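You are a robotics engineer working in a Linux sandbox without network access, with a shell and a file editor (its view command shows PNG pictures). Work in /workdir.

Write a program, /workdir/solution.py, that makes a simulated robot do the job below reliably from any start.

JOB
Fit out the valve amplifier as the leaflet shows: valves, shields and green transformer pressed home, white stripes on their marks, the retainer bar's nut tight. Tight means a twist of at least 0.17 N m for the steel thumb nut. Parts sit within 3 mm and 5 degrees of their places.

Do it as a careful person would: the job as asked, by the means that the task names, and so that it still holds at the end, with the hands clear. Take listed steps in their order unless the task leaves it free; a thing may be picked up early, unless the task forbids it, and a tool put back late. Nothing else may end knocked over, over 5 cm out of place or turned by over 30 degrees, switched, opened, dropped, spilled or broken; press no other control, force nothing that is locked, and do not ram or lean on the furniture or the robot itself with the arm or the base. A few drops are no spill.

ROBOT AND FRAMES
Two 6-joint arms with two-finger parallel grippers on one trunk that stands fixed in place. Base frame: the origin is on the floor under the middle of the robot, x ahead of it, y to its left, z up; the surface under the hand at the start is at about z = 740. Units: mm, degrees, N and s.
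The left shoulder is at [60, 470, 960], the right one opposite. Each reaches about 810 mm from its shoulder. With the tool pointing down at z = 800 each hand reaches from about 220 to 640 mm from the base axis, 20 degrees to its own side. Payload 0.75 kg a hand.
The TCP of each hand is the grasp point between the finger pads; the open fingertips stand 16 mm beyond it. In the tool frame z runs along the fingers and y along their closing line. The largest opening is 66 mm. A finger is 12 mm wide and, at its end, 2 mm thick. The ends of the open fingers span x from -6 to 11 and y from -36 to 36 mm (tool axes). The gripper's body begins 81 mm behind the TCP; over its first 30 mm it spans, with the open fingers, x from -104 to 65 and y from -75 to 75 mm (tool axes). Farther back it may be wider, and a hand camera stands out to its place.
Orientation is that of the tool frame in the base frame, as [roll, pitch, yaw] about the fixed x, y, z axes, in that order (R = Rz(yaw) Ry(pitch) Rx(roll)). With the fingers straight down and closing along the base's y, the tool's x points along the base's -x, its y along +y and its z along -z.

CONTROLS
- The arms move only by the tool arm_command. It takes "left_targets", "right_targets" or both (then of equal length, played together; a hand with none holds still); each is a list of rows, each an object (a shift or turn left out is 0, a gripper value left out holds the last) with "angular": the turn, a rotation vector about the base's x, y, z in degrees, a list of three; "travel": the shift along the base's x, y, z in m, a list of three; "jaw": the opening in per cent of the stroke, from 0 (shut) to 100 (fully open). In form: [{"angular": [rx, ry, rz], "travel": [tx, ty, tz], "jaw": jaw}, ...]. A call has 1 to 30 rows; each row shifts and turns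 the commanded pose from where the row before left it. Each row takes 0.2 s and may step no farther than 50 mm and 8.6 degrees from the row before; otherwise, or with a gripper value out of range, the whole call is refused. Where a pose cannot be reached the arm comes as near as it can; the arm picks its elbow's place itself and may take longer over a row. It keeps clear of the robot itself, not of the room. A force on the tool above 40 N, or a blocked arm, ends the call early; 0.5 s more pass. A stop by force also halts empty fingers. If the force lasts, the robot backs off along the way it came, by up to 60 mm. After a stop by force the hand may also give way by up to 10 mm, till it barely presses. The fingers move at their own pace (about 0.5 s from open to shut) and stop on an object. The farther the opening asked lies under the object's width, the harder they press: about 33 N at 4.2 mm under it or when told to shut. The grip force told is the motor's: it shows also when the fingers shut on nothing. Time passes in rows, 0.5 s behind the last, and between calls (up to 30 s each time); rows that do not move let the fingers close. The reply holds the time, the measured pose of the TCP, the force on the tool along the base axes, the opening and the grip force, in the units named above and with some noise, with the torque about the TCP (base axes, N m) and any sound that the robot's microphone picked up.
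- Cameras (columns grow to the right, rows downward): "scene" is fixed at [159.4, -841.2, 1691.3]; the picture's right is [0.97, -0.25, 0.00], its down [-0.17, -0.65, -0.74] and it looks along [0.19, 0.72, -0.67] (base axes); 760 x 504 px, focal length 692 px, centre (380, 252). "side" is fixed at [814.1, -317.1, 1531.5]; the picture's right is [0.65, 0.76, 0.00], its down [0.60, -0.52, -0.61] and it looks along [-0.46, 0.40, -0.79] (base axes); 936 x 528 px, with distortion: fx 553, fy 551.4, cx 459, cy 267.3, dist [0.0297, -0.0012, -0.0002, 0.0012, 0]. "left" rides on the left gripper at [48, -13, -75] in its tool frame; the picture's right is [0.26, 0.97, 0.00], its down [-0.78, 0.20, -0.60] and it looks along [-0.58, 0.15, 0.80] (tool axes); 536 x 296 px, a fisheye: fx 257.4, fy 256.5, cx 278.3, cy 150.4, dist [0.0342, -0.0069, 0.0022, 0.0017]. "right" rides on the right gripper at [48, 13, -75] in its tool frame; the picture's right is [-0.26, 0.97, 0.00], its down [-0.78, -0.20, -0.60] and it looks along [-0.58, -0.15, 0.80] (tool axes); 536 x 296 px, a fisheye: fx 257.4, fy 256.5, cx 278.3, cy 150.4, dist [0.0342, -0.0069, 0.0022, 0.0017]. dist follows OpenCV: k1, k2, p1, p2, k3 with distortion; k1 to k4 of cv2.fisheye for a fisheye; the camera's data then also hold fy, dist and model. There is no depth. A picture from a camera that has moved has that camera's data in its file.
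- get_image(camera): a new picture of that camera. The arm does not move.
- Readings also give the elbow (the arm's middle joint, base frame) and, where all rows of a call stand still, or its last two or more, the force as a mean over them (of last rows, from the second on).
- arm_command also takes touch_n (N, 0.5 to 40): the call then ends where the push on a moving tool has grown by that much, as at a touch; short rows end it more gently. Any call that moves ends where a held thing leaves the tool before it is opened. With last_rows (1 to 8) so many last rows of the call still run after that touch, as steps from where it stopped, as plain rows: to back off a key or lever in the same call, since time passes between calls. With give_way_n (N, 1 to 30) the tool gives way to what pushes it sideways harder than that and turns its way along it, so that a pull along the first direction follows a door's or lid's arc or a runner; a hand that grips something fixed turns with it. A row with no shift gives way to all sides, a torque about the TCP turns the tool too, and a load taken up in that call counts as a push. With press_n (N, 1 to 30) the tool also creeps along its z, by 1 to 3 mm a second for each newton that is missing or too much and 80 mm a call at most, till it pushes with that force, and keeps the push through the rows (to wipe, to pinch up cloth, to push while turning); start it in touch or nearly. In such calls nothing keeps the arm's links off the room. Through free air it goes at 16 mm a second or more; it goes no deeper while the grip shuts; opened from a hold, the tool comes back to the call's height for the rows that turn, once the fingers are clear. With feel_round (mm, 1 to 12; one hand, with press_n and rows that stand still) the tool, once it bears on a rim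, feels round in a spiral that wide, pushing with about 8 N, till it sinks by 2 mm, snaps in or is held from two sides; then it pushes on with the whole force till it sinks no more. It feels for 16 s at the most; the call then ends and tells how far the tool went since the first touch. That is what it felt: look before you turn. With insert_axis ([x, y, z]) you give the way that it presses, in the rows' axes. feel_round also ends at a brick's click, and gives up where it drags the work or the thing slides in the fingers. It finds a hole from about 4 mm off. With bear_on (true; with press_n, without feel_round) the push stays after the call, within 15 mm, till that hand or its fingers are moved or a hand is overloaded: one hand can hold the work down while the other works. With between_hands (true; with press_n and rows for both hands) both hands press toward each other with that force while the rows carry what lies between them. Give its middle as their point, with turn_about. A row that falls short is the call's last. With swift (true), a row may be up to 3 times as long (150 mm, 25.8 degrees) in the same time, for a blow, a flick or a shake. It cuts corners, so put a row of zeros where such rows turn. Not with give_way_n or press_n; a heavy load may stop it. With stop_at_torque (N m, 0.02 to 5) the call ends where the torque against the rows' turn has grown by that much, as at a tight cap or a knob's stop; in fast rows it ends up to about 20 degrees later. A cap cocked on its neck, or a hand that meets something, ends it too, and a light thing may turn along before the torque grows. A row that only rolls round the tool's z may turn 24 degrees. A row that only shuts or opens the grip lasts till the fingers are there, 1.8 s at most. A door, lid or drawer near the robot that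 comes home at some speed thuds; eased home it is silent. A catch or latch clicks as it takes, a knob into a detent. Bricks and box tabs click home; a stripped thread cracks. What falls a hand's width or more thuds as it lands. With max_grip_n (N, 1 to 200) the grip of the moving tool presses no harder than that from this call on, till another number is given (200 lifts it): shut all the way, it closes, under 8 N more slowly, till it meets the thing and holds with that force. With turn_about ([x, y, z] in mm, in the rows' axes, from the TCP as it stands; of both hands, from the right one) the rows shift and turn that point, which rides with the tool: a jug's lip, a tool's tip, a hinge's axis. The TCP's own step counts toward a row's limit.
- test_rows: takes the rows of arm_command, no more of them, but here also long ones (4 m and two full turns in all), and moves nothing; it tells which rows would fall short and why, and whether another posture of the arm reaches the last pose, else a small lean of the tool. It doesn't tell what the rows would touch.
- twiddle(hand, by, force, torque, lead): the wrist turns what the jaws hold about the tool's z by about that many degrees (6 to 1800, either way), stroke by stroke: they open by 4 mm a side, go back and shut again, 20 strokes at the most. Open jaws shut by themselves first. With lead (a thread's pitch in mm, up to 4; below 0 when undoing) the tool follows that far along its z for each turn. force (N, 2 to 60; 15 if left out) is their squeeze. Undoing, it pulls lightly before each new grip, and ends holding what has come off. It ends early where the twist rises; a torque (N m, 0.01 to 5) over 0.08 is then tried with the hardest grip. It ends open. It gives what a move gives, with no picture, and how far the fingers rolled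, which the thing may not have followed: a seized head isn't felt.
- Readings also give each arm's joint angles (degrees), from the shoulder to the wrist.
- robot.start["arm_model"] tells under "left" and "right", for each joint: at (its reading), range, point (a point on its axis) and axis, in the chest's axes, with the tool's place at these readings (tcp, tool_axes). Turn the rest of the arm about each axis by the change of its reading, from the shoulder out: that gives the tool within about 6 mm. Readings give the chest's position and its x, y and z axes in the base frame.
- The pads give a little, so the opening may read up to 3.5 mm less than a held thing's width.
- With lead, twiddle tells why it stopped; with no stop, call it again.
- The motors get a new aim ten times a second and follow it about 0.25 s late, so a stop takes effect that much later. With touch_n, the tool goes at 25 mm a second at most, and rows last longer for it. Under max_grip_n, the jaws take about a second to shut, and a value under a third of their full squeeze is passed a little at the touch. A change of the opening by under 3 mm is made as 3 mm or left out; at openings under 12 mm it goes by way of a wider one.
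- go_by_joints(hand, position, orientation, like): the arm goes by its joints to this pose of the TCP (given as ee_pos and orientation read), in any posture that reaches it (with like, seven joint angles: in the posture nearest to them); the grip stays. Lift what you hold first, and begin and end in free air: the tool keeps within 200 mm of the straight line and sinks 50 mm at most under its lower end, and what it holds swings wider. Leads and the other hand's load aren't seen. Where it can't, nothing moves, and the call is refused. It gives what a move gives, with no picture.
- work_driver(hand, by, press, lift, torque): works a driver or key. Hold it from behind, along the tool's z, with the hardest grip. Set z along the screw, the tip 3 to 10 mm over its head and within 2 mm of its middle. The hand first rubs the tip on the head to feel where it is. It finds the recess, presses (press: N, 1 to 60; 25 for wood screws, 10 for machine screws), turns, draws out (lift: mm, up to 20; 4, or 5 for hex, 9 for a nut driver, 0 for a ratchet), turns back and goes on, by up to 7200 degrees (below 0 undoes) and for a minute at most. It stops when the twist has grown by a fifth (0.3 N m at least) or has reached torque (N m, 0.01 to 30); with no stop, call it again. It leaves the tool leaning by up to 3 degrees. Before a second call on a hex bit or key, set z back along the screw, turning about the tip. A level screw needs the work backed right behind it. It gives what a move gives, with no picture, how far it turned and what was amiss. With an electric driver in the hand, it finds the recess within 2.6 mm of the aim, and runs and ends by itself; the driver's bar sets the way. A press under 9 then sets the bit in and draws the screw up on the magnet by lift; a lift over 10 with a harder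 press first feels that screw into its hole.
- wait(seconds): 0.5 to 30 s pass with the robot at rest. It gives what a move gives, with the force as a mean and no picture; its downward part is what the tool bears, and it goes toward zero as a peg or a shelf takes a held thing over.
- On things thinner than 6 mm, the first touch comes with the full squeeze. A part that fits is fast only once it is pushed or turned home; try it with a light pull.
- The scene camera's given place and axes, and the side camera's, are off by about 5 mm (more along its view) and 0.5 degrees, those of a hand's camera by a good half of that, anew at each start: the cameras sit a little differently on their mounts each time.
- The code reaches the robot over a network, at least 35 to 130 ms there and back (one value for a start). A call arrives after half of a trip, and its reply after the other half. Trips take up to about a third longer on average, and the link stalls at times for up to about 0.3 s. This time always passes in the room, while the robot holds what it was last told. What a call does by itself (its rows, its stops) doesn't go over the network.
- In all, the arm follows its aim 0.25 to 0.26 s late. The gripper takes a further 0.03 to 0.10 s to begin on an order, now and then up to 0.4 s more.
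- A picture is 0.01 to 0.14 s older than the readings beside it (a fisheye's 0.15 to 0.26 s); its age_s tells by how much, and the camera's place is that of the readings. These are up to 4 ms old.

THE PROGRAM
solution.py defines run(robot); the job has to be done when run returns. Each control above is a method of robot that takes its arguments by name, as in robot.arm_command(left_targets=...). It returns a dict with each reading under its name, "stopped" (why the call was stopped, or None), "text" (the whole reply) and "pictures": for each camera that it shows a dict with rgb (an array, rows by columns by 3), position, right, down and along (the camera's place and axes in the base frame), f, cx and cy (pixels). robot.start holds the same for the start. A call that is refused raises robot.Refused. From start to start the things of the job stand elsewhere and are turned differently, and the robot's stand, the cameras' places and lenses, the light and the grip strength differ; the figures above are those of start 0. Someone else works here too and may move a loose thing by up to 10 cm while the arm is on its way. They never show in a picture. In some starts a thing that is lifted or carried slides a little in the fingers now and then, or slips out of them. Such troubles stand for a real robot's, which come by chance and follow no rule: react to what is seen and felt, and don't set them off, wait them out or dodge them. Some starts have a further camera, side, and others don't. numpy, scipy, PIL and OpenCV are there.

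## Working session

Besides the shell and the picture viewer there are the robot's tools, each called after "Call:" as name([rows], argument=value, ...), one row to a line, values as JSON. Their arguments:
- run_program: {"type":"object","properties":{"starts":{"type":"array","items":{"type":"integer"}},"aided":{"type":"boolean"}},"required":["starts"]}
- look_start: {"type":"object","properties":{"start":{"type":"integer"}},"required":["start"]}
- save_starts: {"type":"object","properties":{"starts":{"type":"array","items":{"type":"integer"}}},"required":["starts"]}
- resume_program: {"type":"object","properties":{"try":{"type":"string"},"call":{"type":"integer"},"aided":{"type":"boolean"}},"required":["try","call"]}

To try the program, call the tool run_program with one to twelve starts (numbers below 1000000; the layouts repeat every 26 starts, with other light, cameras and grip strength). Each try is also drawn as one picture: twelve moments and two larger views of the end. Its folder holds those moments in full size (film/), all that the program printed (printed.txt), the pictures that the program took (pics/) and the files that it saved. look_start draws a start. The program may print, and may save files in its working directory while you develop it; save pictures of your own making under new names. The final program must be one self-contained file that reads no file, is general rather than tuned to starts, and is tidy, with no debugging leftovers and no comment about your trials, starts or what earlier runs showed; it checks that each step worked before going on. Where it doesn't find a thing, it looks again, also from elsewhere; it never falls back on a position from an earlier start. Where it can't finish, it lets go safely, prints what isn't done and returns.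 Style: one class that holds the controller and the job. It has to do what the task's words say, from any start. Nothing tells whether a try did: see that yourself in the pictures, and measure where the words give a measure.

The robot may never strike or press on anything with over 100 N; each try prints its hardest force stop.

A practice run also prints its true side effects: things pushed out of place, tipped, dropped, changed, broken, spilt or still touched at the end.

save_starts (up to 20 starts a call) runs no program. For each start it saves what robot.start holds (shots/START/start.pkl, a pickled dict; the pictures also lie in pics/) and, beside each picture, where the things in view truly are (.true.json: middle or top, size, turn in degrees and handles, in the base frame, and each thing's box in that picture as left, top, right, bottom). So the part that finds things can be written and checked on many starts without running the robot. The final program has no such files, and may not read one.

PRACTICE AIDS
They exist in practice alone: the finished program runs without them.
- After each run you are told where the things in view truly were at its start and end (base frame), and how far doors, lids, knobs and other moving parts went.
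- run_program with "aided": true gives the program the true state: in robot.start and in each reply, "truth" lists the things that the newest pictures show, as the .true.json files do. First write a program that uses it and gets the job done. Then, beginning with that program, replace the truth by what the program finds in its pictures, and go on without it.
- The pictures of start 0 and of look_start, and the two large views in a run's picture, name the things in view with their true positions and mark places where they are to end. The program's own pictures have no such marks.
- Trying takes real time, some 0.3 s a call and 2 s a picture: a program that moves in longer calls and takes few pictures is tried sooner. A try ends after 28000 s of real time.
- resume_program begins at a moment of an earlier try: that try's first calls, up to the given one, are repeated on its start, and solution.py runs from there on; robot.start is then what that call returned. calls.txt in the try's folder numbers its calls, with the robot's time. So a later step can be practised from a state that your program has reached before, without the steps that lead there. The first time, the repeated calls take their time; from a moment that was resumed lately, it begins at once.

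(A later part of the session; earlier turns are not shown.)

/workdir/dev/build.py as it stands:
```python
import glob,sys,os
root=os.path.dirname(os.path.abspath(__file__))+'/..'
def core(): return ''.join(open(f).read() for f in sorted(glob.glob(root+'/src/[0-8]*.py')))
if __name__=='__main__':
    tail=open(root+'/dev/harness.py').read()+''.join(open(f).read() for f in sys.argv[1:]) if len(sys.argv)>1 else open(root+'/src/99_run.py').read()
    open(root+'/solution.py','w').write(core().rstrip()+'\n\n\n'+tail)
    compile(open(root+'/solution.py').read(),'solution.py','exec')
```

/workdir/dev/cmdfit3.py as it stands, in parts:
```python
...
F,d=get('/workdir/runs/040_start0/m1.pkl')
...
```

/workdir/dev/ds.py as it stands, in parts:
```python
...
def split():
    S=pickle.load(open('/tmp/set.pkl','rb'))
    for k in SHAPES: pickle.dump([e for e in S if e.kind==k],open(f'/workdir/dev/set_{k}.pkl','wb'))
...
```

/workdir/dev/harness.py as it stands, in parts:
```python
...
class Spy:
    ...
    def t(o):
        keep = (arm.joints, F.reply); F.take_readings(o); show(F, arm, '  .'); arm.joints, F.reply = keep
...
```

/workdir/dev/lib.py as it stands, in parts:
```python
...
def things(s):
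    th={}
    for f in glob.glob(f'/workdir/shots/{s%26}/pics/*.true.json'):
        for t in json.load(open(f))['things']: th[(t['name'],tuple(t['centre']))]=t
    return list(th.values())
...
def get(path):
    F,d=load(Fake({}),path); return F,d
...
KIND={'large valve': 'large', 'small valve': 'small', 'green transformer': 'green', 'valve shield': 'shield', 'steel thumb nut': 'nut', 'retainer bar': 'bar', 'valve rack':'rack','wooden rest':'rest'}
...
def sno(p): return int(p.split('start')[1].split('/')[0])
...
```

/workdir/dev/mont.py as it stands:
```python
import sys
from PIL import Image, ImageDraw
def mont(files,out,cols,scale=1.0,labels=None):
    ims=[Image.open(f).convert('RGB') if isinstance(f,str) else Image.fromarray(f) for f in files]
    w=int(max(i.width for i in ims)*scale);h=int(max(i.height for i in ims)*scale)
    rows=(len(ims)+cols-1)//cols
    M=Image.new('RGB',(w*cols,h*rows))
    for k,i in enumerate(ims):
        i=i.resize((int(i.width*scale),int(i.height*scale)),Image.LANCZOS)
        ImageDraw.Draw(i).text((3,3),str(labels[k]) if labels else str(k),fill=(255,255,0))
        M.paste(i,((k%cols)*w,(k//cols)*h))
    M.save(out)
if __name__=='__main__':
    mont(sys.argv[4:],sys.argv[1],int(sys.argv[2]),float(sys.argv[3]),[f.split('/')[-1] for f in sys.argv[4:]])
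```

```bash
cd /workdir/dev; export PYTHONPATH=$PYTHONPATH:.; sed -n 51,85p ../runs/052_start41/printed.txt | cut -c1-220; sed -n 139,170p ../runs/052_start48/printed.txt | cut -c1-220;  sed -n 170,200p ../runs/052_start51/printed.txt | cut -c1-220
```

```text
  #147 next_move(0) ==== large (0.0, 41.0): large at [657.,-317.,740.] right merit 5.0 lean 45 head -50 h 74 aside None t 259
  #150 confirm(0) v6 score 0.94 moved [1.1,3.1,0.2] z 739.8 tilt [0.1,-0.1]
  #156 confirm(0) v7 score 1.02 moved [0.6,-1.1,-0.4] z 739.5 tilt [0.,0.4]
  #156 read_stripe(0) doubt 45.0 dir 22.9 true (-103.0, 0)
  #160 inspect(1) v8 share 0.71/0.66 change [0.,-0.9,0.9,0.3,-0.] gap 31.2
  #162 inspect(1) v9 share 0.63/0.53 change [0.5,-0.7,-0.4,1.,-0.2] gap 31.2
  #162 sight_again(0) fit 0.53 share 0.91 n 86 off [-0.4,-0.9,-0.6] [-0.,0.2,-0.1] | true-est (tool x,y,z) [1.1,0.4,-1.7] tilt 21 est [-23.2,-0.3]
  #164 inspect(1) v10 share 0.44/0.56 change [0.1,-0.5,-0.9,0.5,-0.1] gap 31.2
  #164 sight_again(0) fit 0.56 share 0.91 n 116 off [-0.1,-0.7,-1.1] [0.2,0.3,0.1] | true-est (tool x,y,z) [2.4,-0.3,-1.1] tilt 3 est [0.1,-0.7]
  #166 aim_over(1) [0.8,-0.1,2.4]
  #168 touch_down(2) [0.3,-0.4,5.7]
  #181 seek(13) False [2.8,0.8,2.2]
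  advance raised: the large valve did not go into its socket
large valve: the large valve did not go into its socket
  #183 inspect(1) v11 share 0.64/0.65 change [0.1,-0.3,-0.9,0.9,-0.1] gap 31.2
dump m3 call 183 t 307.7
  #185 inspect(1) v0 share 0.50/0.50 change [0.3,-0.4,-0.3,1.1,-0.1] gap 31.2
  #185 sight_again(0) fit 0.50 share 0.90 n 83 off [-0.2,-0.8,-0.9] [-0.,0.3,0.] | true-est (tool x,y,z) [1.6,-0.,-2.4] tilt 21 est [-22.8,-0.6]
  #187 inspect(1) v1 share 0.59/0.39 change [0.1,-0.3,-1.,0.9,-0.] gap 31.2
  #187 sight_again(0) fit 0.39 share 0.86 n 106 off [0.3,-0.4,-1.7] [0.4,-0.3,0.3] | true-est (tool x,y,z) [2.9,-0.8,-1.9] tilt 3 est [-0.8,-0.6]
  #191 settle(3) MISS [-0.7,-0.8,-2.4]
  #196 aim_over(5) [0.7,0.1,5.4]
  #199 touch_down(3) [-0.5,0.7,6.3]
  #212 seek(13) False [2.3,0.5,2.9]
  advance raised: the large valve did not go into its socket
large valve: the large valve did not go into its socket
  #214 inspect(1) v2 share 0.59/0.64 change [0.1,-0.8,-1.4,0.1,-0.] gap 31.2
dump m4 call 214 t 344.1
  #217 inspect(1) v0 share 0.46/0.57 change [-0.,1.6,-1.,0.2,0.] gap 31.2
  #222 touch_down(4) [0.9,2.6,12.2]
  #225 advance(11) state vaam:822/-174 smva:824
dump m5 call 225 t 362.5
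  #225 lookout(0) large right score 0.91
  #227 confirm(0) v0 score 1.10 moved [-1.,1.6,-0.2] z 739.7 tilt [0.7,-0.2]
  #227 read_stripe(0) doubt 2.8 dir 15.5 true (15.0, 0)
  #335 next_move(0) ==== large (0.0, 41.0): large at [469.,-96.,751.] left merit 8.8 lean 40 head -72 h 59 aside None t 512
  #338 confirm(0) v0 score 1.03 moved [0.9,-0.2,0.8] z 752.0 tilt [0.,0.4]
  #342 touch_down(1) [0.6,0.4,-1.]
  #347 confirm(0) v1 score 0.96 moved [0.1,-0.3,-0.5] z 751.5 tilt [-0.2,0.6]
  #347 read_stripe(0) doubt 1.7 dir 145.5 true (146.0, 0)
  #350 inspect(1) v2 share 0.78/0.48 change [0.2,-0.1,0.6,0.4,-0.] gap 31.3
  #352 inspect(1) v3 share 0.72/0.67 change [0.,0.1,1.2,-0.4,0.] gap 31.3
  #352 sight_again(0) fit 0.67 share 0.76 n 52 off [-0.1,-2.1,-2.6] [0.2,0.7,-0.1] | true-est (tool x,y,z) [1.9,1.2,-5.] tilt 37 est [33.3,4.7]
  #354 inspect(1) v4 share 0.45/0.48 change [-0.,-0.1,-1.6,0.6,-0.] gap 31.3
  #354 sight_again(0) fit 0.48 share 0.61 n 81 off [0.7,-1.9,-1.7] [-1.1,0.3,0.2] | true-est (tool x,y,z) [2.9,1.3,-2.] tilt 2 est [1.,-0.6]
  #357 settle(2) MISS [-1.2,0.6,-2.2]
  #358 aim_over(1) [1.5,-1.,5.5]
  #361 touch_down(3) [-0.3,-2.9,6.4]
  #374 seek(13) False [2.1,-0.7,2.8]
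  advance raised: the large valve did not go into its socket
large valve: the large valve did not go into its socket
  #376 inspect(1) v5 share 0.49/0.49 change [0.1,-0.4,-1.2,-1.2,-0.1] gap 31.3
dump m7 call 376 t 566.0
  #378 inspect(1) v0 share 0.49/0.70 change [-0.1,0.3,-1.,-0.3,-0.] gap 31.3
  #378 sight_again(0) fit 0.70 share 0.73 n 87 off [1.5,-0.8,0.] [0.2,-0.6,0.7] | true-est (tool x,y,z) [2.4,-1.4,-0.4] tilt 22 est [22.9,2.7]
  #380 inspect(1) v1 share 0.43/0.56 change [0.1,-0.2,-1.5,0.2,-0.1] gap 31.3
  #380 sight_again(0) fit 0.56 share 0.59 n 113 off [0.8,-2.7,-2.9] [-1.8,-0.1,0.1] | true-est (tool x,y,z) [3.2,0.8,-2.3] tilt 2 est [1.7,-0.7]
  #388 aim_over(7) [0.9,-0.6,3.8]
  #390 touch_down(2) [-0.5,-1.4,7.5]
  #403 seek(13) False [1.5,0.,3.9]
  advance raised: the large valve did not go into its socket
large valve: the large valve did not go into its socket
  #405 inspect(1) v2 share 0.47/0.51 change [0.1,-0.4,-1.4,-0.3,-0.1] gap 31.3
dump m8 call 405 t 600.5
  #407 inspect(1) v0 share 0.52/0.64 change [0.1,0.1,-1.7,-0.3,-0.1] gap 31.3
  #412 touch_down(4) [-1.5,-3.,11.8]
  #415 advance(10) state vaam:822/-90 lava:840/-92 smva:824 smva:824 smva:824 grtr:823/-90
  #442 next_move(0) ==== small (-78.0, -41.0): small at [319.,-108.,740.] left merit 10.3 lean 25 head -36 h 43 aside None t 655
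  #447 confirm(0) v0 score 1.03 moved [-0.3,-0.6,0.3] z 739.9 tilt [0.2,-0.4]
  #454 confirm(0) v1 score 0.77 moved [-1.3,3.1,-0.3] z 739.6 tilt [0.2,-0.6]
  #459 inspect(1) v2 share 0.68/0.75 change [0.,-0.1,-0.3,-0.,-0.] gap 19.4
  #461 inspect(1) v3 share 0.65/0.75 change [-0.,-0.3,-0.9,-0.5,-0.] gap 19.4
  #461 sight_again(0) fit 0.75 share 0.98 n 57 off [0.6,1.2,0.3] [0.4,-0.5,-0.] | true-est (tool x,y,z) [3.9,0.2,-1.3] tilt 1 est [-1.3,0.7]
  #463 inspect(1) v4 share 0.70/0.76 change [0.,-0.6,-0.,0.1,0.] gap 19.4
  #463 sight_again(0) fit 0.76 share 0.83 n 115 off [0.7,1.1,0.6] [0.5,-1.,0.1] | true-est (tool x,y,z) [3.8,-0.4,-2.5] tilt 1 est [-0.2,0.1]
  #474 aim_over(9) [0.6,0.2,3.1]
  #476 touch_down(2) [0.4,0.1,6.6]
  #489 seek(13) False [-0.,-2.2,3.1]
  advance raised: the small valve did not go into its socket
small valve: the small valve did not go into its socket
  #491 inspect(1) v5 share 0.70/0.76 change [0.,-0.5,0.3,-0.6,-0.] gap 19.4
dump m9 call 491 t 721.2
  #493 inspect(1) v0 share 0.64/0.71 change [0.,-0.7,-0.2,0.5,-0.] gap 19.4
  #493 sight_again(0) fit 0.71 share 0.95 n 91 off [0.6,1.2,0.1] [0.3,-0.2,0.] | true-est (tool x,y,z) [3.7,0.7,-1.9] tilt 1 est [0.3,-1.]
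  #495 inspect(1) v1 share 0.69/0.70 change [-0.,-0.6,0.1,-0.2,0.] gap 19.4
  #495 sight_again(0) fit 0.70 share 0.80 n 149 off [0.6,1.3,0.2] [0.4,-0.6,0.1] | true-est (tool x,y,z) [3.7,0.,-2.8] tilt 1 est [-0.6,0.8]
  #499 aim_over(2) [0.9,-1.3,5.3]
  #502 touch_down(3) [-0.4,-1.8,7.]
  #515 seek(13) False [0.8,-0.7,3.6]
  advance raised: the small valve did not go into its socket
small valve: the small valve did not go into its socket
  #517 inspect(1) v2 share 0.71/0.71 change [-0.,-0.6,-0.3,0.8,0.] gap 19.4
dump m10 call 517 t 748.7
  #519 inspect(1) v0 share 0.71/0.81 change [0.1,-0.7,0.6,-0.6,-0.] gap 19.4
  #523 touch_down(3) [1.7,3.4,13.2]
  #526 advance(9) state vaam:822/-95 lava:840/-95 smva:824 smva:824 grtr:823/-95
dump m11 call 526 t 762.0
  #526 next_move(0) ==== small (-78.0, -41.0): small at [307.,-26.,741.] left merit 10.5 lean 15 head -57 h 43 aside None t 762
```

```bash
cd /workdir/dev; cat > st2.py <<'E'
import re,glob,sys
for p in sorted(glob.glob('/workdir/runs/05[0-9]_start*/printed.txt')):
    L=open(p).read().split('\n'); kind=None
    for i,l in enumerate(L):
        m=re.search(r'==== (\w+)',l)
        if m: kind=m.group(1)
        if 'aim_over' in l and kind!='shield':
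            z=re.findall(r'true-est \(tool x,y,z\) (\S+)',' '.join(L[max(i-4,0):i]))
            out=[]
            for k in L[i+1:i+7]:
                m=re.search(r'(touch_down|seek)\((\d+)\) (.*)',k)
                if m: out.append(m.group(1)[0]+m.group(2)+' '+m.group(3))
                elif 'raised' in k: out.append('RAISED'); break
                else: break
            print(p.split('/')[3][2:],kind,z[-1] if z else '',' | '.join(out))
E
python3 st2.py | sort -k2,2 -s | awk '$2=="small"||$2=="nut"||$2=="bar"' | cut -c1-150
```

```text
2_start28 bar [5.3,0.5,-3.6] t3 [-0.6,0.3,5.7] | s8 True [1.8,0.1,0.4] | t2 [3.1,-1.9,12.2] | RAISED
2_start28 bar [1.2,-0.1,-0.3] t2 [-1.6,-0.1,-1.9] | t1 [0.,0.7,0.2] | t4 [-0.5,0.7,1.3]
2_start39 bar [-0.6,0.2,1.2] t4 [-1.4,-0.9,0.7] | s2 True [-1.4,1.,-13.3] | t0 [0.,0.,-1.3] | t3 [0.1,-0.1,-0.2]
2_start41 bar [-2.4,0.4,2.2] t5 [0.3,-0.9,1.1] | s2 True [1.1,-1.2,-11.8] | t0 [0.,0.,0.2] | t3 [1.,-1.1,-0.6]
2_start47 bar [-1.,0.4,1.2] t2 [-1.1,-0.4,-0.7] | t2 [1.,0.1,-1.8] | t5 [0.,-1.8,0.7]
2_start48 bar [-1.2,-0.1,0.6] t6 [-2.2,-1.1,0.9] | s2 True [-1.3,0.4,-10.] | t1 [0.2,-0.6,-1.9] | t2 [-0.8,-0.3,-0.5]
2_start49 bar [-2.8,-0.3,1.5] t3 [-1.2,-1.,0.1] | t2 [1.5,-0.6,-0.3] | t2 [-0.3,-1.1,0.4]
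2_start62 bar [-1.3,-0.4,2.1] t2 [-0.8,-1.4,0.4] | t2 [0.7,-1.3,8.7] | RAISED
2_start62 bar [-2.6,-0.5,2.4] t4 [-0.1,-0.8,0.5] | t3 [0.7,0.6,-4.3] | t2 [0.7,0.1,0.3]
2_start28 nut [-1.5,-0.4,-1.1] t4 [-2.3,-0.,3.7] | s2 True [0.9,-0.3,-6.6] | t2 [0.2,-0.2,2.3]
2_start39 nut [1.8,0.3,-0.9] t2 [-1.5,0.3,0.3] | t4 [0.1,-0.3,2.4]
2_start41 nut [-0.8,1.2,-0.6] t4 [0.2,-0.2,-3.] | t2 [0.3,0.2,2.3]
2_start47 nut [1.,-0.5,-0.9] t3 [-0.6,0.7,-1.] | t3 [-0.1,0.4,1.9]
2_start48 nut [0.7,1.2,-1.2] t4 [-0.8,-0.4,1.1] | s13 False [0.6,-1.6,-3.8]
2_start49 nut [-1.4,0.2,-0.1] t3 [-0.2,-0.4,-2.7] | t3 [0.3,-0.1,1.9]
2_start62 nut [0.,0.2,-1.4] t5 [-0.1,1.3,3.] | s2 True [-0.5,-0.,-6.5] | t2 [0.1,0.1,2.3]
2_start28 small [-2.,-0.7,0.] t2 [0.3,-0.7,-0.5] | t3 [0.5,-0.5,1.5] | t2 [0.1,0.2,2.]
2_start28 small [-1.1,-1.,0.6] t3 [-0.1,0.3,-0.6] | t3 [0.2,-0.2,1.4] | t2 [-0.,-0.1,2.]
2_start28 small [-0.2,-0.1,-0.6] t2 [-0.2,-0.2,-0.7] | t2 [0.5,-0.5,2.2] | t2 [0.1,0.1,1.9]
2_start32 small [-0.4,-1.1,-0.7] t3 [0.3,-0.3,-0.6] | t2 [0.5,-0.6,2.1] | t2 [-0.1,0.1,2.]
2_start32 small [-0.1,-1.,-0.6] t3 [0.6,0.1,-1.] | t2 [0.6,-0.,1.8] | t2 [0.2,0.1,2.]
2_start39 small [0.6,-0.1,-0.8] t3 [-1.1,-0.1,-0.3] | t2 [0.4,0.6,2.5] | t2 [0.5,0.3,2.]
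2_start39 small [-1.6,-0.7,0.5] t5 [0.8,-0.2,-1.1] | t2 [0.1,-0.5,1.7] | t2 [0.3,-0.2,1.9]
2_start39 small [-0.8,0.1,-0.8] t4 [0.1,-0.3,-0.4] | t2 [0.7,-0.2,2.3] | t2 [-0.2,0.1,2.]
2_start41 small [-2.6,-0.2,-1.] t3 [1.2,0.1,4.] | s2 True [-0.5,0.1,-3.6] | t2 [0.4,-0.2,2.7] | t2 [1.1,-0.3,1.9]
2_start41 small [-0.6,-0.2,-0.1] t3 [0.,-0.3,2.9] | s2 True [-0.8,0.,-4.3] | t2 [0.5,-0.3,2.2] | t2 [0.5,-0.2,1.8]
2_start41 small [-1.5,1.,-0.7] t4 [0.4,-0.5,-0.6] | t2 [0.5,0.6,2.3] | t2 [0.1,0.,2.]
2_start44 small [-1.2,-1.,-0.4] t3 [-0.4,-0.1,3.6] | s2 True [-0.4,1.2,-4.3] | t2 [0.7,-1.2,1.9] | t2 [0.2,-0.2,2.]
2_start44 small [-0.8,-0.8,1.2] t3 [0.2,-0.9,-1.8] | t1 [0.2,-0.4,0.5] | t2 [0.5,-0.2,1.9]
2_start44 small [-1.6,0.1,-1.5] t3 [0.8,0.7,0.2] | t2 [0.7,-0.2,2.7] | t2 [1.1,0.2,1.7]
2_start47 small [0.8,-0.1,-1.9] t4 [-1.1,-0.1,0.9] | s13 False [0.9,-1.,-3.] | t2 [0.1,-0.,2.]
2_start47 small [-0.6,0.2,0.3] t3 [-0.4,0.4,-0.9] | t2 [0.8,-1.2,1.8] | t2 [0.2,-0.3,2.]
2_start47 small [1.,0.7,-0.4] t2 [-1.6,1.2,-0.2] | t2 [0.1,-0.4,2.4] | t2 [0.5,-0.3,1.8]
2_start48 small [1.2,-0.2,-2.7] t3 [-0.6,0.6,1.4] | s13 False [0.5,-0.2,-2.] | t2 [0.,0.2,2.]
2_start48 small [-1.2,-0.5,-0.7] t2 [0.2,-0.7,-0.1] | t2 [0.5,-0.4,2.2] | t2 [0.5,-1.1,2.1]
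2_start48 small [0.6,-0.3,-1.7] t3 [-0.5,0.7,0.4] | t2 [0.6,-0.6,3.3] | t2 [0.4,-0.4,1.7]
2_start49 small [0.,-0.4,-0.4] t2 [-1.,-1.,-0.4] | t2 [0.9,1.3,2.3] | t2 [1.,1.,2.1]
2_start49 small [0.4,-0.1,-0.5] t2 [-0.6,0.,0.3] | t3 [0.1,-0.5,2.4] | t2 [0.2,0.,2.]
2_start49 small [0.6,0.6,-1.1] t2 [-0.,0.3,-0.6] | t2 [0.3,1.2,2.4] | t2 [1.,2.,2.]
2_start50 small [-0.4,0.2,-0.3] t3 [-0.3,-0.3,3.] | s2 True [0.,-0.2,-4.2] | t2 [0.2,0.2,2.] | t2 [0.7,1.3,2.1]
2_start50 small [-0.,0.9,-1.3] t2 [-0.1,-0.3,-0.2] | t2 [1.,1.4,2.5] | t2 [0.3,0.7,2.]
2_start50 small [-1.5,-0.6,0.2] t3 [0.2,-0.7,-1.2] | t2 [0.8,-0.8,1.5] | t2 [0.,-0.1,2.1]
2_start51 small [-2.4,0.6,0.5] t3 [-1.9,1.2,4.1] | s8 True [1.1,-0.7,-4.4] | t2 [0.8,0.8,1.4] | t2 [1.5,1.3,2.3]
2_start51 small [-2.1,0.9,1.4] t5 [-2.2,0.8,3.3] | s13 False [2.8,-0.5,-0.6] | RAISED
2_start51 small [-1.8,0.7,1.4] t3 [-0.4,0.4,-1.9] | t2 [0.1,0.2,0.9] | t2 [0.7,0.3,2.1]
2_start51 small [3.8,-0.4,-2.5] t2 [0.4,0.1,6.6] | s13 False [-0.,-2.2,3.1] | RAISED
2_start51 small [3.7,0.,-2.8] t3 [-0.4,-1.8,7.] | s13 False [0.8,-0.7,3.6] | RAISED
2_start51 small [-0.8,-1.,-0.9] t3 [0.1,0.4,3.3] | s2 True [1.,0.1,-4.] | t2 [0.3,-0.5,2.2] | t2 [-0.1,-0.5,2.]
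2_start62 small [-3.2,0.2,2.1] t3 [-0.9,0.6,2.4] | s13 True [-0.1,-1.,-3.2] | t4 [-0.,0.5,0.2] | t2 [0.8,0.4,1.7]
2_start62 small [0.,0.4,-0.4] t5 [-0.2,0.3,0.3] | t3 [0.3,0.2,1.6] | t2 [-0.1,-0.,2.1]
2_start62 small [-0.2,-0.3,-0.2] t4 [0.,-0.2,-1.6] | t2 [0.4,0.4,1.3] | t2 [0.,0.,2.]
2_start68 small [0.3,1.1,-0.9] t2 [-1.3,-0.2,0.1] | t2 [0.6,-0.2,2.5] | t2 [-0.5,0.4,2.2]
2_start68 small [-0.8,0.1,-0.3] t3 [-0.8,-0.6,3.9] | s6 True [0.9,-0.4,-2.9] | t3 [0.3,-0.4,1.9] | t2 [0.1,-0.3,2.2]
```

```bash
cd /workdir/dev; export PYTHONPATH=$PYTHONPATH:.; grep -n "seek(13)" ../runs/052_start{47,48,51,62}/printed.txt | cut -c1-120; for a in "052_start51 474 489" "052_start41 166 181"; do python3 tr5.py $a | cut -c1-110; done
```

```text
../runs/052_start47/printed.txt:17:  #112 seek(13) False [0.9,-1.,-3.]
../runs/052_start48/printed.txt:101:  #256 seek(13) False [0.5,-0.2,-2.]
../runs/052_start48/printed.txt:152:  #374 seek(13) False [2.1,-0.7,2.8]
../runs/052_start48/printed.txt:163:  #403 seek(13) False [1.5,0.,3.9]
../runs/052_start48/printed.txt:279:  #660 seek(13) False [0.6,-1.6,-3.8]
../runs/052_start51/printed.txt:153:  #415 seek(13) False [2.8,-0.5,-0.6]
../runs/052_start51/printed.txt:180:  #489 seek(13) False [-0.,-2.2,3.1]
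../runs/052_start51/printed.txt:191:  #515 seek(13) False [0.8,-0.7,3.6]
../runs/052_start62/printed.txt:127:  #284 seek(13) False [2.7,-1.5,-2.2]
../runs/052_start62/printed.txt:164:  #360 seek(13) True [-0.1,-1.,-3.2]
m9
view 4
474 l  4 cmd    0.6   -0.8    0.1 | foot    0.0    0.7    3.1 tilt    0.2    0.0 | Fz   2.3 | tq/k   0.18   0.
475 l  3 cmd   -1.1   -0.7   -6.7 | foot   -0.1    0.5    3.1 tilt    0.3    0.0 | Fz   8.9 | tq/k   0.39   1.
476 l  3 cmd   -0.6   -0.4   -3.7 | foot    0.1    0.4    3.1 tilt    0.2    0.1 | Fz   8.5 | tq/k   0.23   1.
477 l  2 cmd   -1.3    5.3    3.5 | foot    0.4    0.6    3.1 tilt    0.3    0.2 | Fz   4.8 | tq/k  -0.24   1.
478 l  2 cmd   -0.6   -0.7   -0.0 | foot    0.4    0.7    3.1 tilt    0.3    0.2 | Fz   8.0 | tq/k  -0.14   1.
479 l  2 cmd    1.4   -3.1   -0.0 | foot    0.5    0.6    3.2 tilt    0.3    0.2 | Fz   6.5 | tq/k   0.22   1.
480 l  2 cmd    1.6   -1.0    0.2 | foot    0.5    0.7    3.1 tilt    0.3    0.2 | Fz   7.0 | tq/k   0.43   1.
481 l  2 cmd    1.4    1.5    0.3 | foot    1.4    0.8    3.1 tilt    0.1    0.1 | Fz   7.4 | tq/k   0.08   1.
482 l  2 cmd   -2.5    3.9   -0.2 | foot    1.5    0.8    3.1 tilt    0.1    0.1 | Fz   7.0 | tq/k  -0.24   1.
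483 l  2 cmd   -2.8   -0.3   -0.3 | foot    1.0    0.6    3.2 tilt    0.1    0.3 | Fz   6.6 | tq/k  -0.10   1.
484 l  2 cmd   -1.3   -1.5   -0.0 | foot    0.5    0.5    3.2 tilt    0.3    0.4 | Fz   6.8 | tq/k  -0.19   1.
485 l  2 cmd    1.9   -4.0   -0.0 | foot    0.2    0.2    3.0 tilt    0.5    0.4 | Fz   5.5 | tq/k   0.30   1.
486 l  2 cmd    2.6   -1.1    0.2 | foot    0.0    0.1    3.1 tilt    0.5    0.3 | Fz   7.6 | tq/k   0.32   1.
487 l  2 cmd    1.3    1.7    0.0 | foot    1.1   -0.8    3.0 tilt    0.4    0.1 | Fz   7.7 | tq/k   0.40   1.
488 l  2 cmd   -2.2    5.8    0.2 | foot    2.6   -0.8    3.1 tilt    0.2    0.2 | Fz   8.2 | tq/k  -0.26   1.
489 l  2 cmd   -4.0    0.2   -0.3 | foot    2.1   -0.7    3.1 tilt    0.2    0.3 | Fz   6.4 | tq/k  -0.44   1.
m3
view 10
166 r  4 cmd   -1.8    2.5   -0.5 | foot    0.8   -0.2    2.4 tilt   -0.0   -0.2 | Fz   3.3 | tq/k  -0.10   0.
167 r  3 cmd   -0.6   -0.5   -7.1 | foot    0.3   -0.4    2.2 tilt   -0.0    0.1 | Fz   7.2 | tq/k   0.05   1.
168 r  3 cmd   -0.4   -0.3   -4.1 | foot    0.3   -0.4    2.2 tilt   -0.0    0.1 | Fz   6.8 | tq/k   0.06   1.
169 r  2 cmd    3.4   -0.4    2.4 | foot    1.5    0.4    2.2 tilt   -0.3   -0.1 | Fz   8.6 | tq/k  -0.06   1.
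170 r  2 cmd   -2.8    3.2   -0.4 | foot    1.5    0.7    2.2 tilt   -0.4    0.1 | Fz   7.4 | tq/k   0.17   1.
171 r  2 cmd   -1.6   -1.2   -0.5 | foot   -0.1    0.0    2.3 tilt   -0.2    0.4 | Fz   5.6 | tq/k   0.08   1.
172 r  2 cmd    0.1   -1.2   -0.0 | foot   -0.1    0.0    2.2 tilt   -0.2    0.4 | Fz   6.1 | tq/k  -0.10   1.
173 r  2 cmd    2.5   -3.2    0.0 | foot   -0.2   -0.0    2.1 tilt   -0.1    0.4 | Fz   7.7 | tq/k  -0.16   1.
174 r  2 cmd    2.1    1.0    0.8 | foot    0.6    0.0    2.2 tilt   -0.2    0.1 | Fz   6.7 | tq/k  -0.26   1.
175 r  2 cmd   -0.3    1.7    0.0 | foot    2.2    0.2    2.0 tilt   -0.4    0.0 | Fz   8.3 | tq/k  -0.12   1.
176 r  2 cmd   -4.2    3.0   -0.8 | foot    1.8    0.4    2.0 tilt   -0.3    0.1 | Fz   7.4 | tq/k   0.18   1.
177 r  2 cmd   -2.0   -0.7   -0.1 | foot   -0.2    0.2    2.2 tilt   -0.2    0.5 | Fz   6.4 | tq/k   0.41   1.
178 r  2 cmd    0.3   -2.2   -0.1 | foot   -1.5   -0.1    1.9 tilt   -0.0    0.7 | Fz   5.3 | tq/k   0.11   1.
179 r  2 cmd    3.8   -3.8    0.1 | foot   -1.6   -0.3    1.9 tilt    0.1    0.8 | Fz   7.2 | tq/k  -0.27   1.
180 r  2 cmd    3.1    1.4    0.9 | foot    1.7   -0.0    2.1 tilt   -0.3   -0.1 | Fz   9.4 | tq/k  -0.17   1.
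181 r  2 cmd   -0.7    2.7    0.1 | foot    2.9    0.4    2.2 tilt   -0.5   -0.1 | Fz   5.6 | tq/k  -0.06   1.
```

```bash
cd /workdir/dev; export PYTHONPATH=$PYTHONPATH:.; cat > t46.py <<'E'
from lib import *
for p in sorted(glob.glob('/workdir/runs/0[45]*_start*/m0.pkl'),key=lambda p:sno(p)%26):
    try: F,d=get(p)
    except Exception as e: continue
    th=things(sno(p)); xs=[t['centre'][0] for t in th if t['name'] in KIND]
    print(p.split('/')[3],sno(p)%26,'front',F.front,'back %.0f'%F.back,'nearest found %.0f'%min(q.foot[0] for q in F.parts),'true',min(xs))
for s in range(26):
    th=things(s); print(s,min(t['centre'][0] for t in th if t['name'] in KIND),end='; ')
E
python3 t46.py
```

```text
044_start0 0 front 239.0 back 670 nearest found 259 true 263.0
040_start0 0 front 239.0 back 670 nearest found 260 true 263.0
041_start0 0 front 239.0 back 670 nearest found 260 true 263.0
042_start0 0 front 239.0 back 670 nearest found 260 true 263.0
044_start1 1 front 245.0 back 709 nearest found 304 true 304.0
047_start27 1 front 245.0 back 706 nearest found 303 true 304.0
052_start28 2 front 236.0 back 679 nearest found 261 true 267.0
044_start2 2 front 236.0 back 679 nearest found 262 true 267.0
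047_start29 3 front 293.0 back 733 nearest found 310 true 310.0
044_start3 3 front 293.0 back 730 nearest found 309 true 310.0
047_start30 4 front 245.0 back 700 nearest found 271 true 269.0
044_start4 4 front 242.0 back 700 nearest found 270 true 269.0
044_start5 5 front 239.0 back 631 nearest found 256 true 259.0
047_start31 5 front 239.0 back 631 nearest found 256 true 259.0
052_start32 6 front 293.0 back 736 nearest found 313 true 313.0
044_start7 7 front 242.0 back 667 nearest found 284 true 282.0
044_start8 8 front 245.0 back 718 nearest found 284 true 283.0
047_start35 9 front 236.0 back 700 nearest found 264 true 271.0
047_start36 10 front 287.0 back 751 nearest found 308 true 310.0
052_start62 10 front 287.0 back 748 nearest found 307 true 310.0
047_start37 11 front 248.0 back 691 nearest found 272 true 267.0
047_start38 12 front 293.0 back 736 nearest found 309 true 309.0
052_start39 13 front 293.0 back 736 nearest found 301 true 301.0
047_start40 14 front 290.0 back 733 nearest found 317 true 319.0
052_start41 15 front 290.0 back 699 nearest found 309 true 311.0
048_start42 16 front 290.0 back 739 nearest found 301 true 304.0
052_start68 16 front 200.0 back 739 nearest found 301 true 304.0
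048_start43 17 front 242.0 back 691 nearest found 257 true 257.0
052_start44 18 front 239.0 back 664 nearest found 256 true 257.0
048_start45 19 front 242.0 back 685 nearest found 275 true 275.0
048_start46 20 front 245.0 back 706 nearest found 270 true 269.0
052_start47 21 front 236.0 back 679 nearest found 246 true 252.0
052_start48 22 front 251.0 back 694 nearest found 279 true 271.0
052_start49 23 front 239.0 back 685 nearest found 254 true 256.0
052_start50 24 front 287.0 back 742 nearest found 306 true 311.0
052_start51 25 front 200.0 back 730 nearest found 319 true 310.0
0 263.0; 1 304.0; 2 267.0; 3 310.0; 4 269.0; 5 259.0; 6 313.0; 7 282.0; 8 283.0; 9 271.0; 10 310.0; 11 267.0; 12 309.0; 13 301.0; 14 319.0; 15 311.0; 16 304.0; 17 257.0; 18 257.0; 19 275.0; 20 269.0; 21 252.0; 22 271.0; 23 256.0; 24 311.0; 25 310.0; 
```

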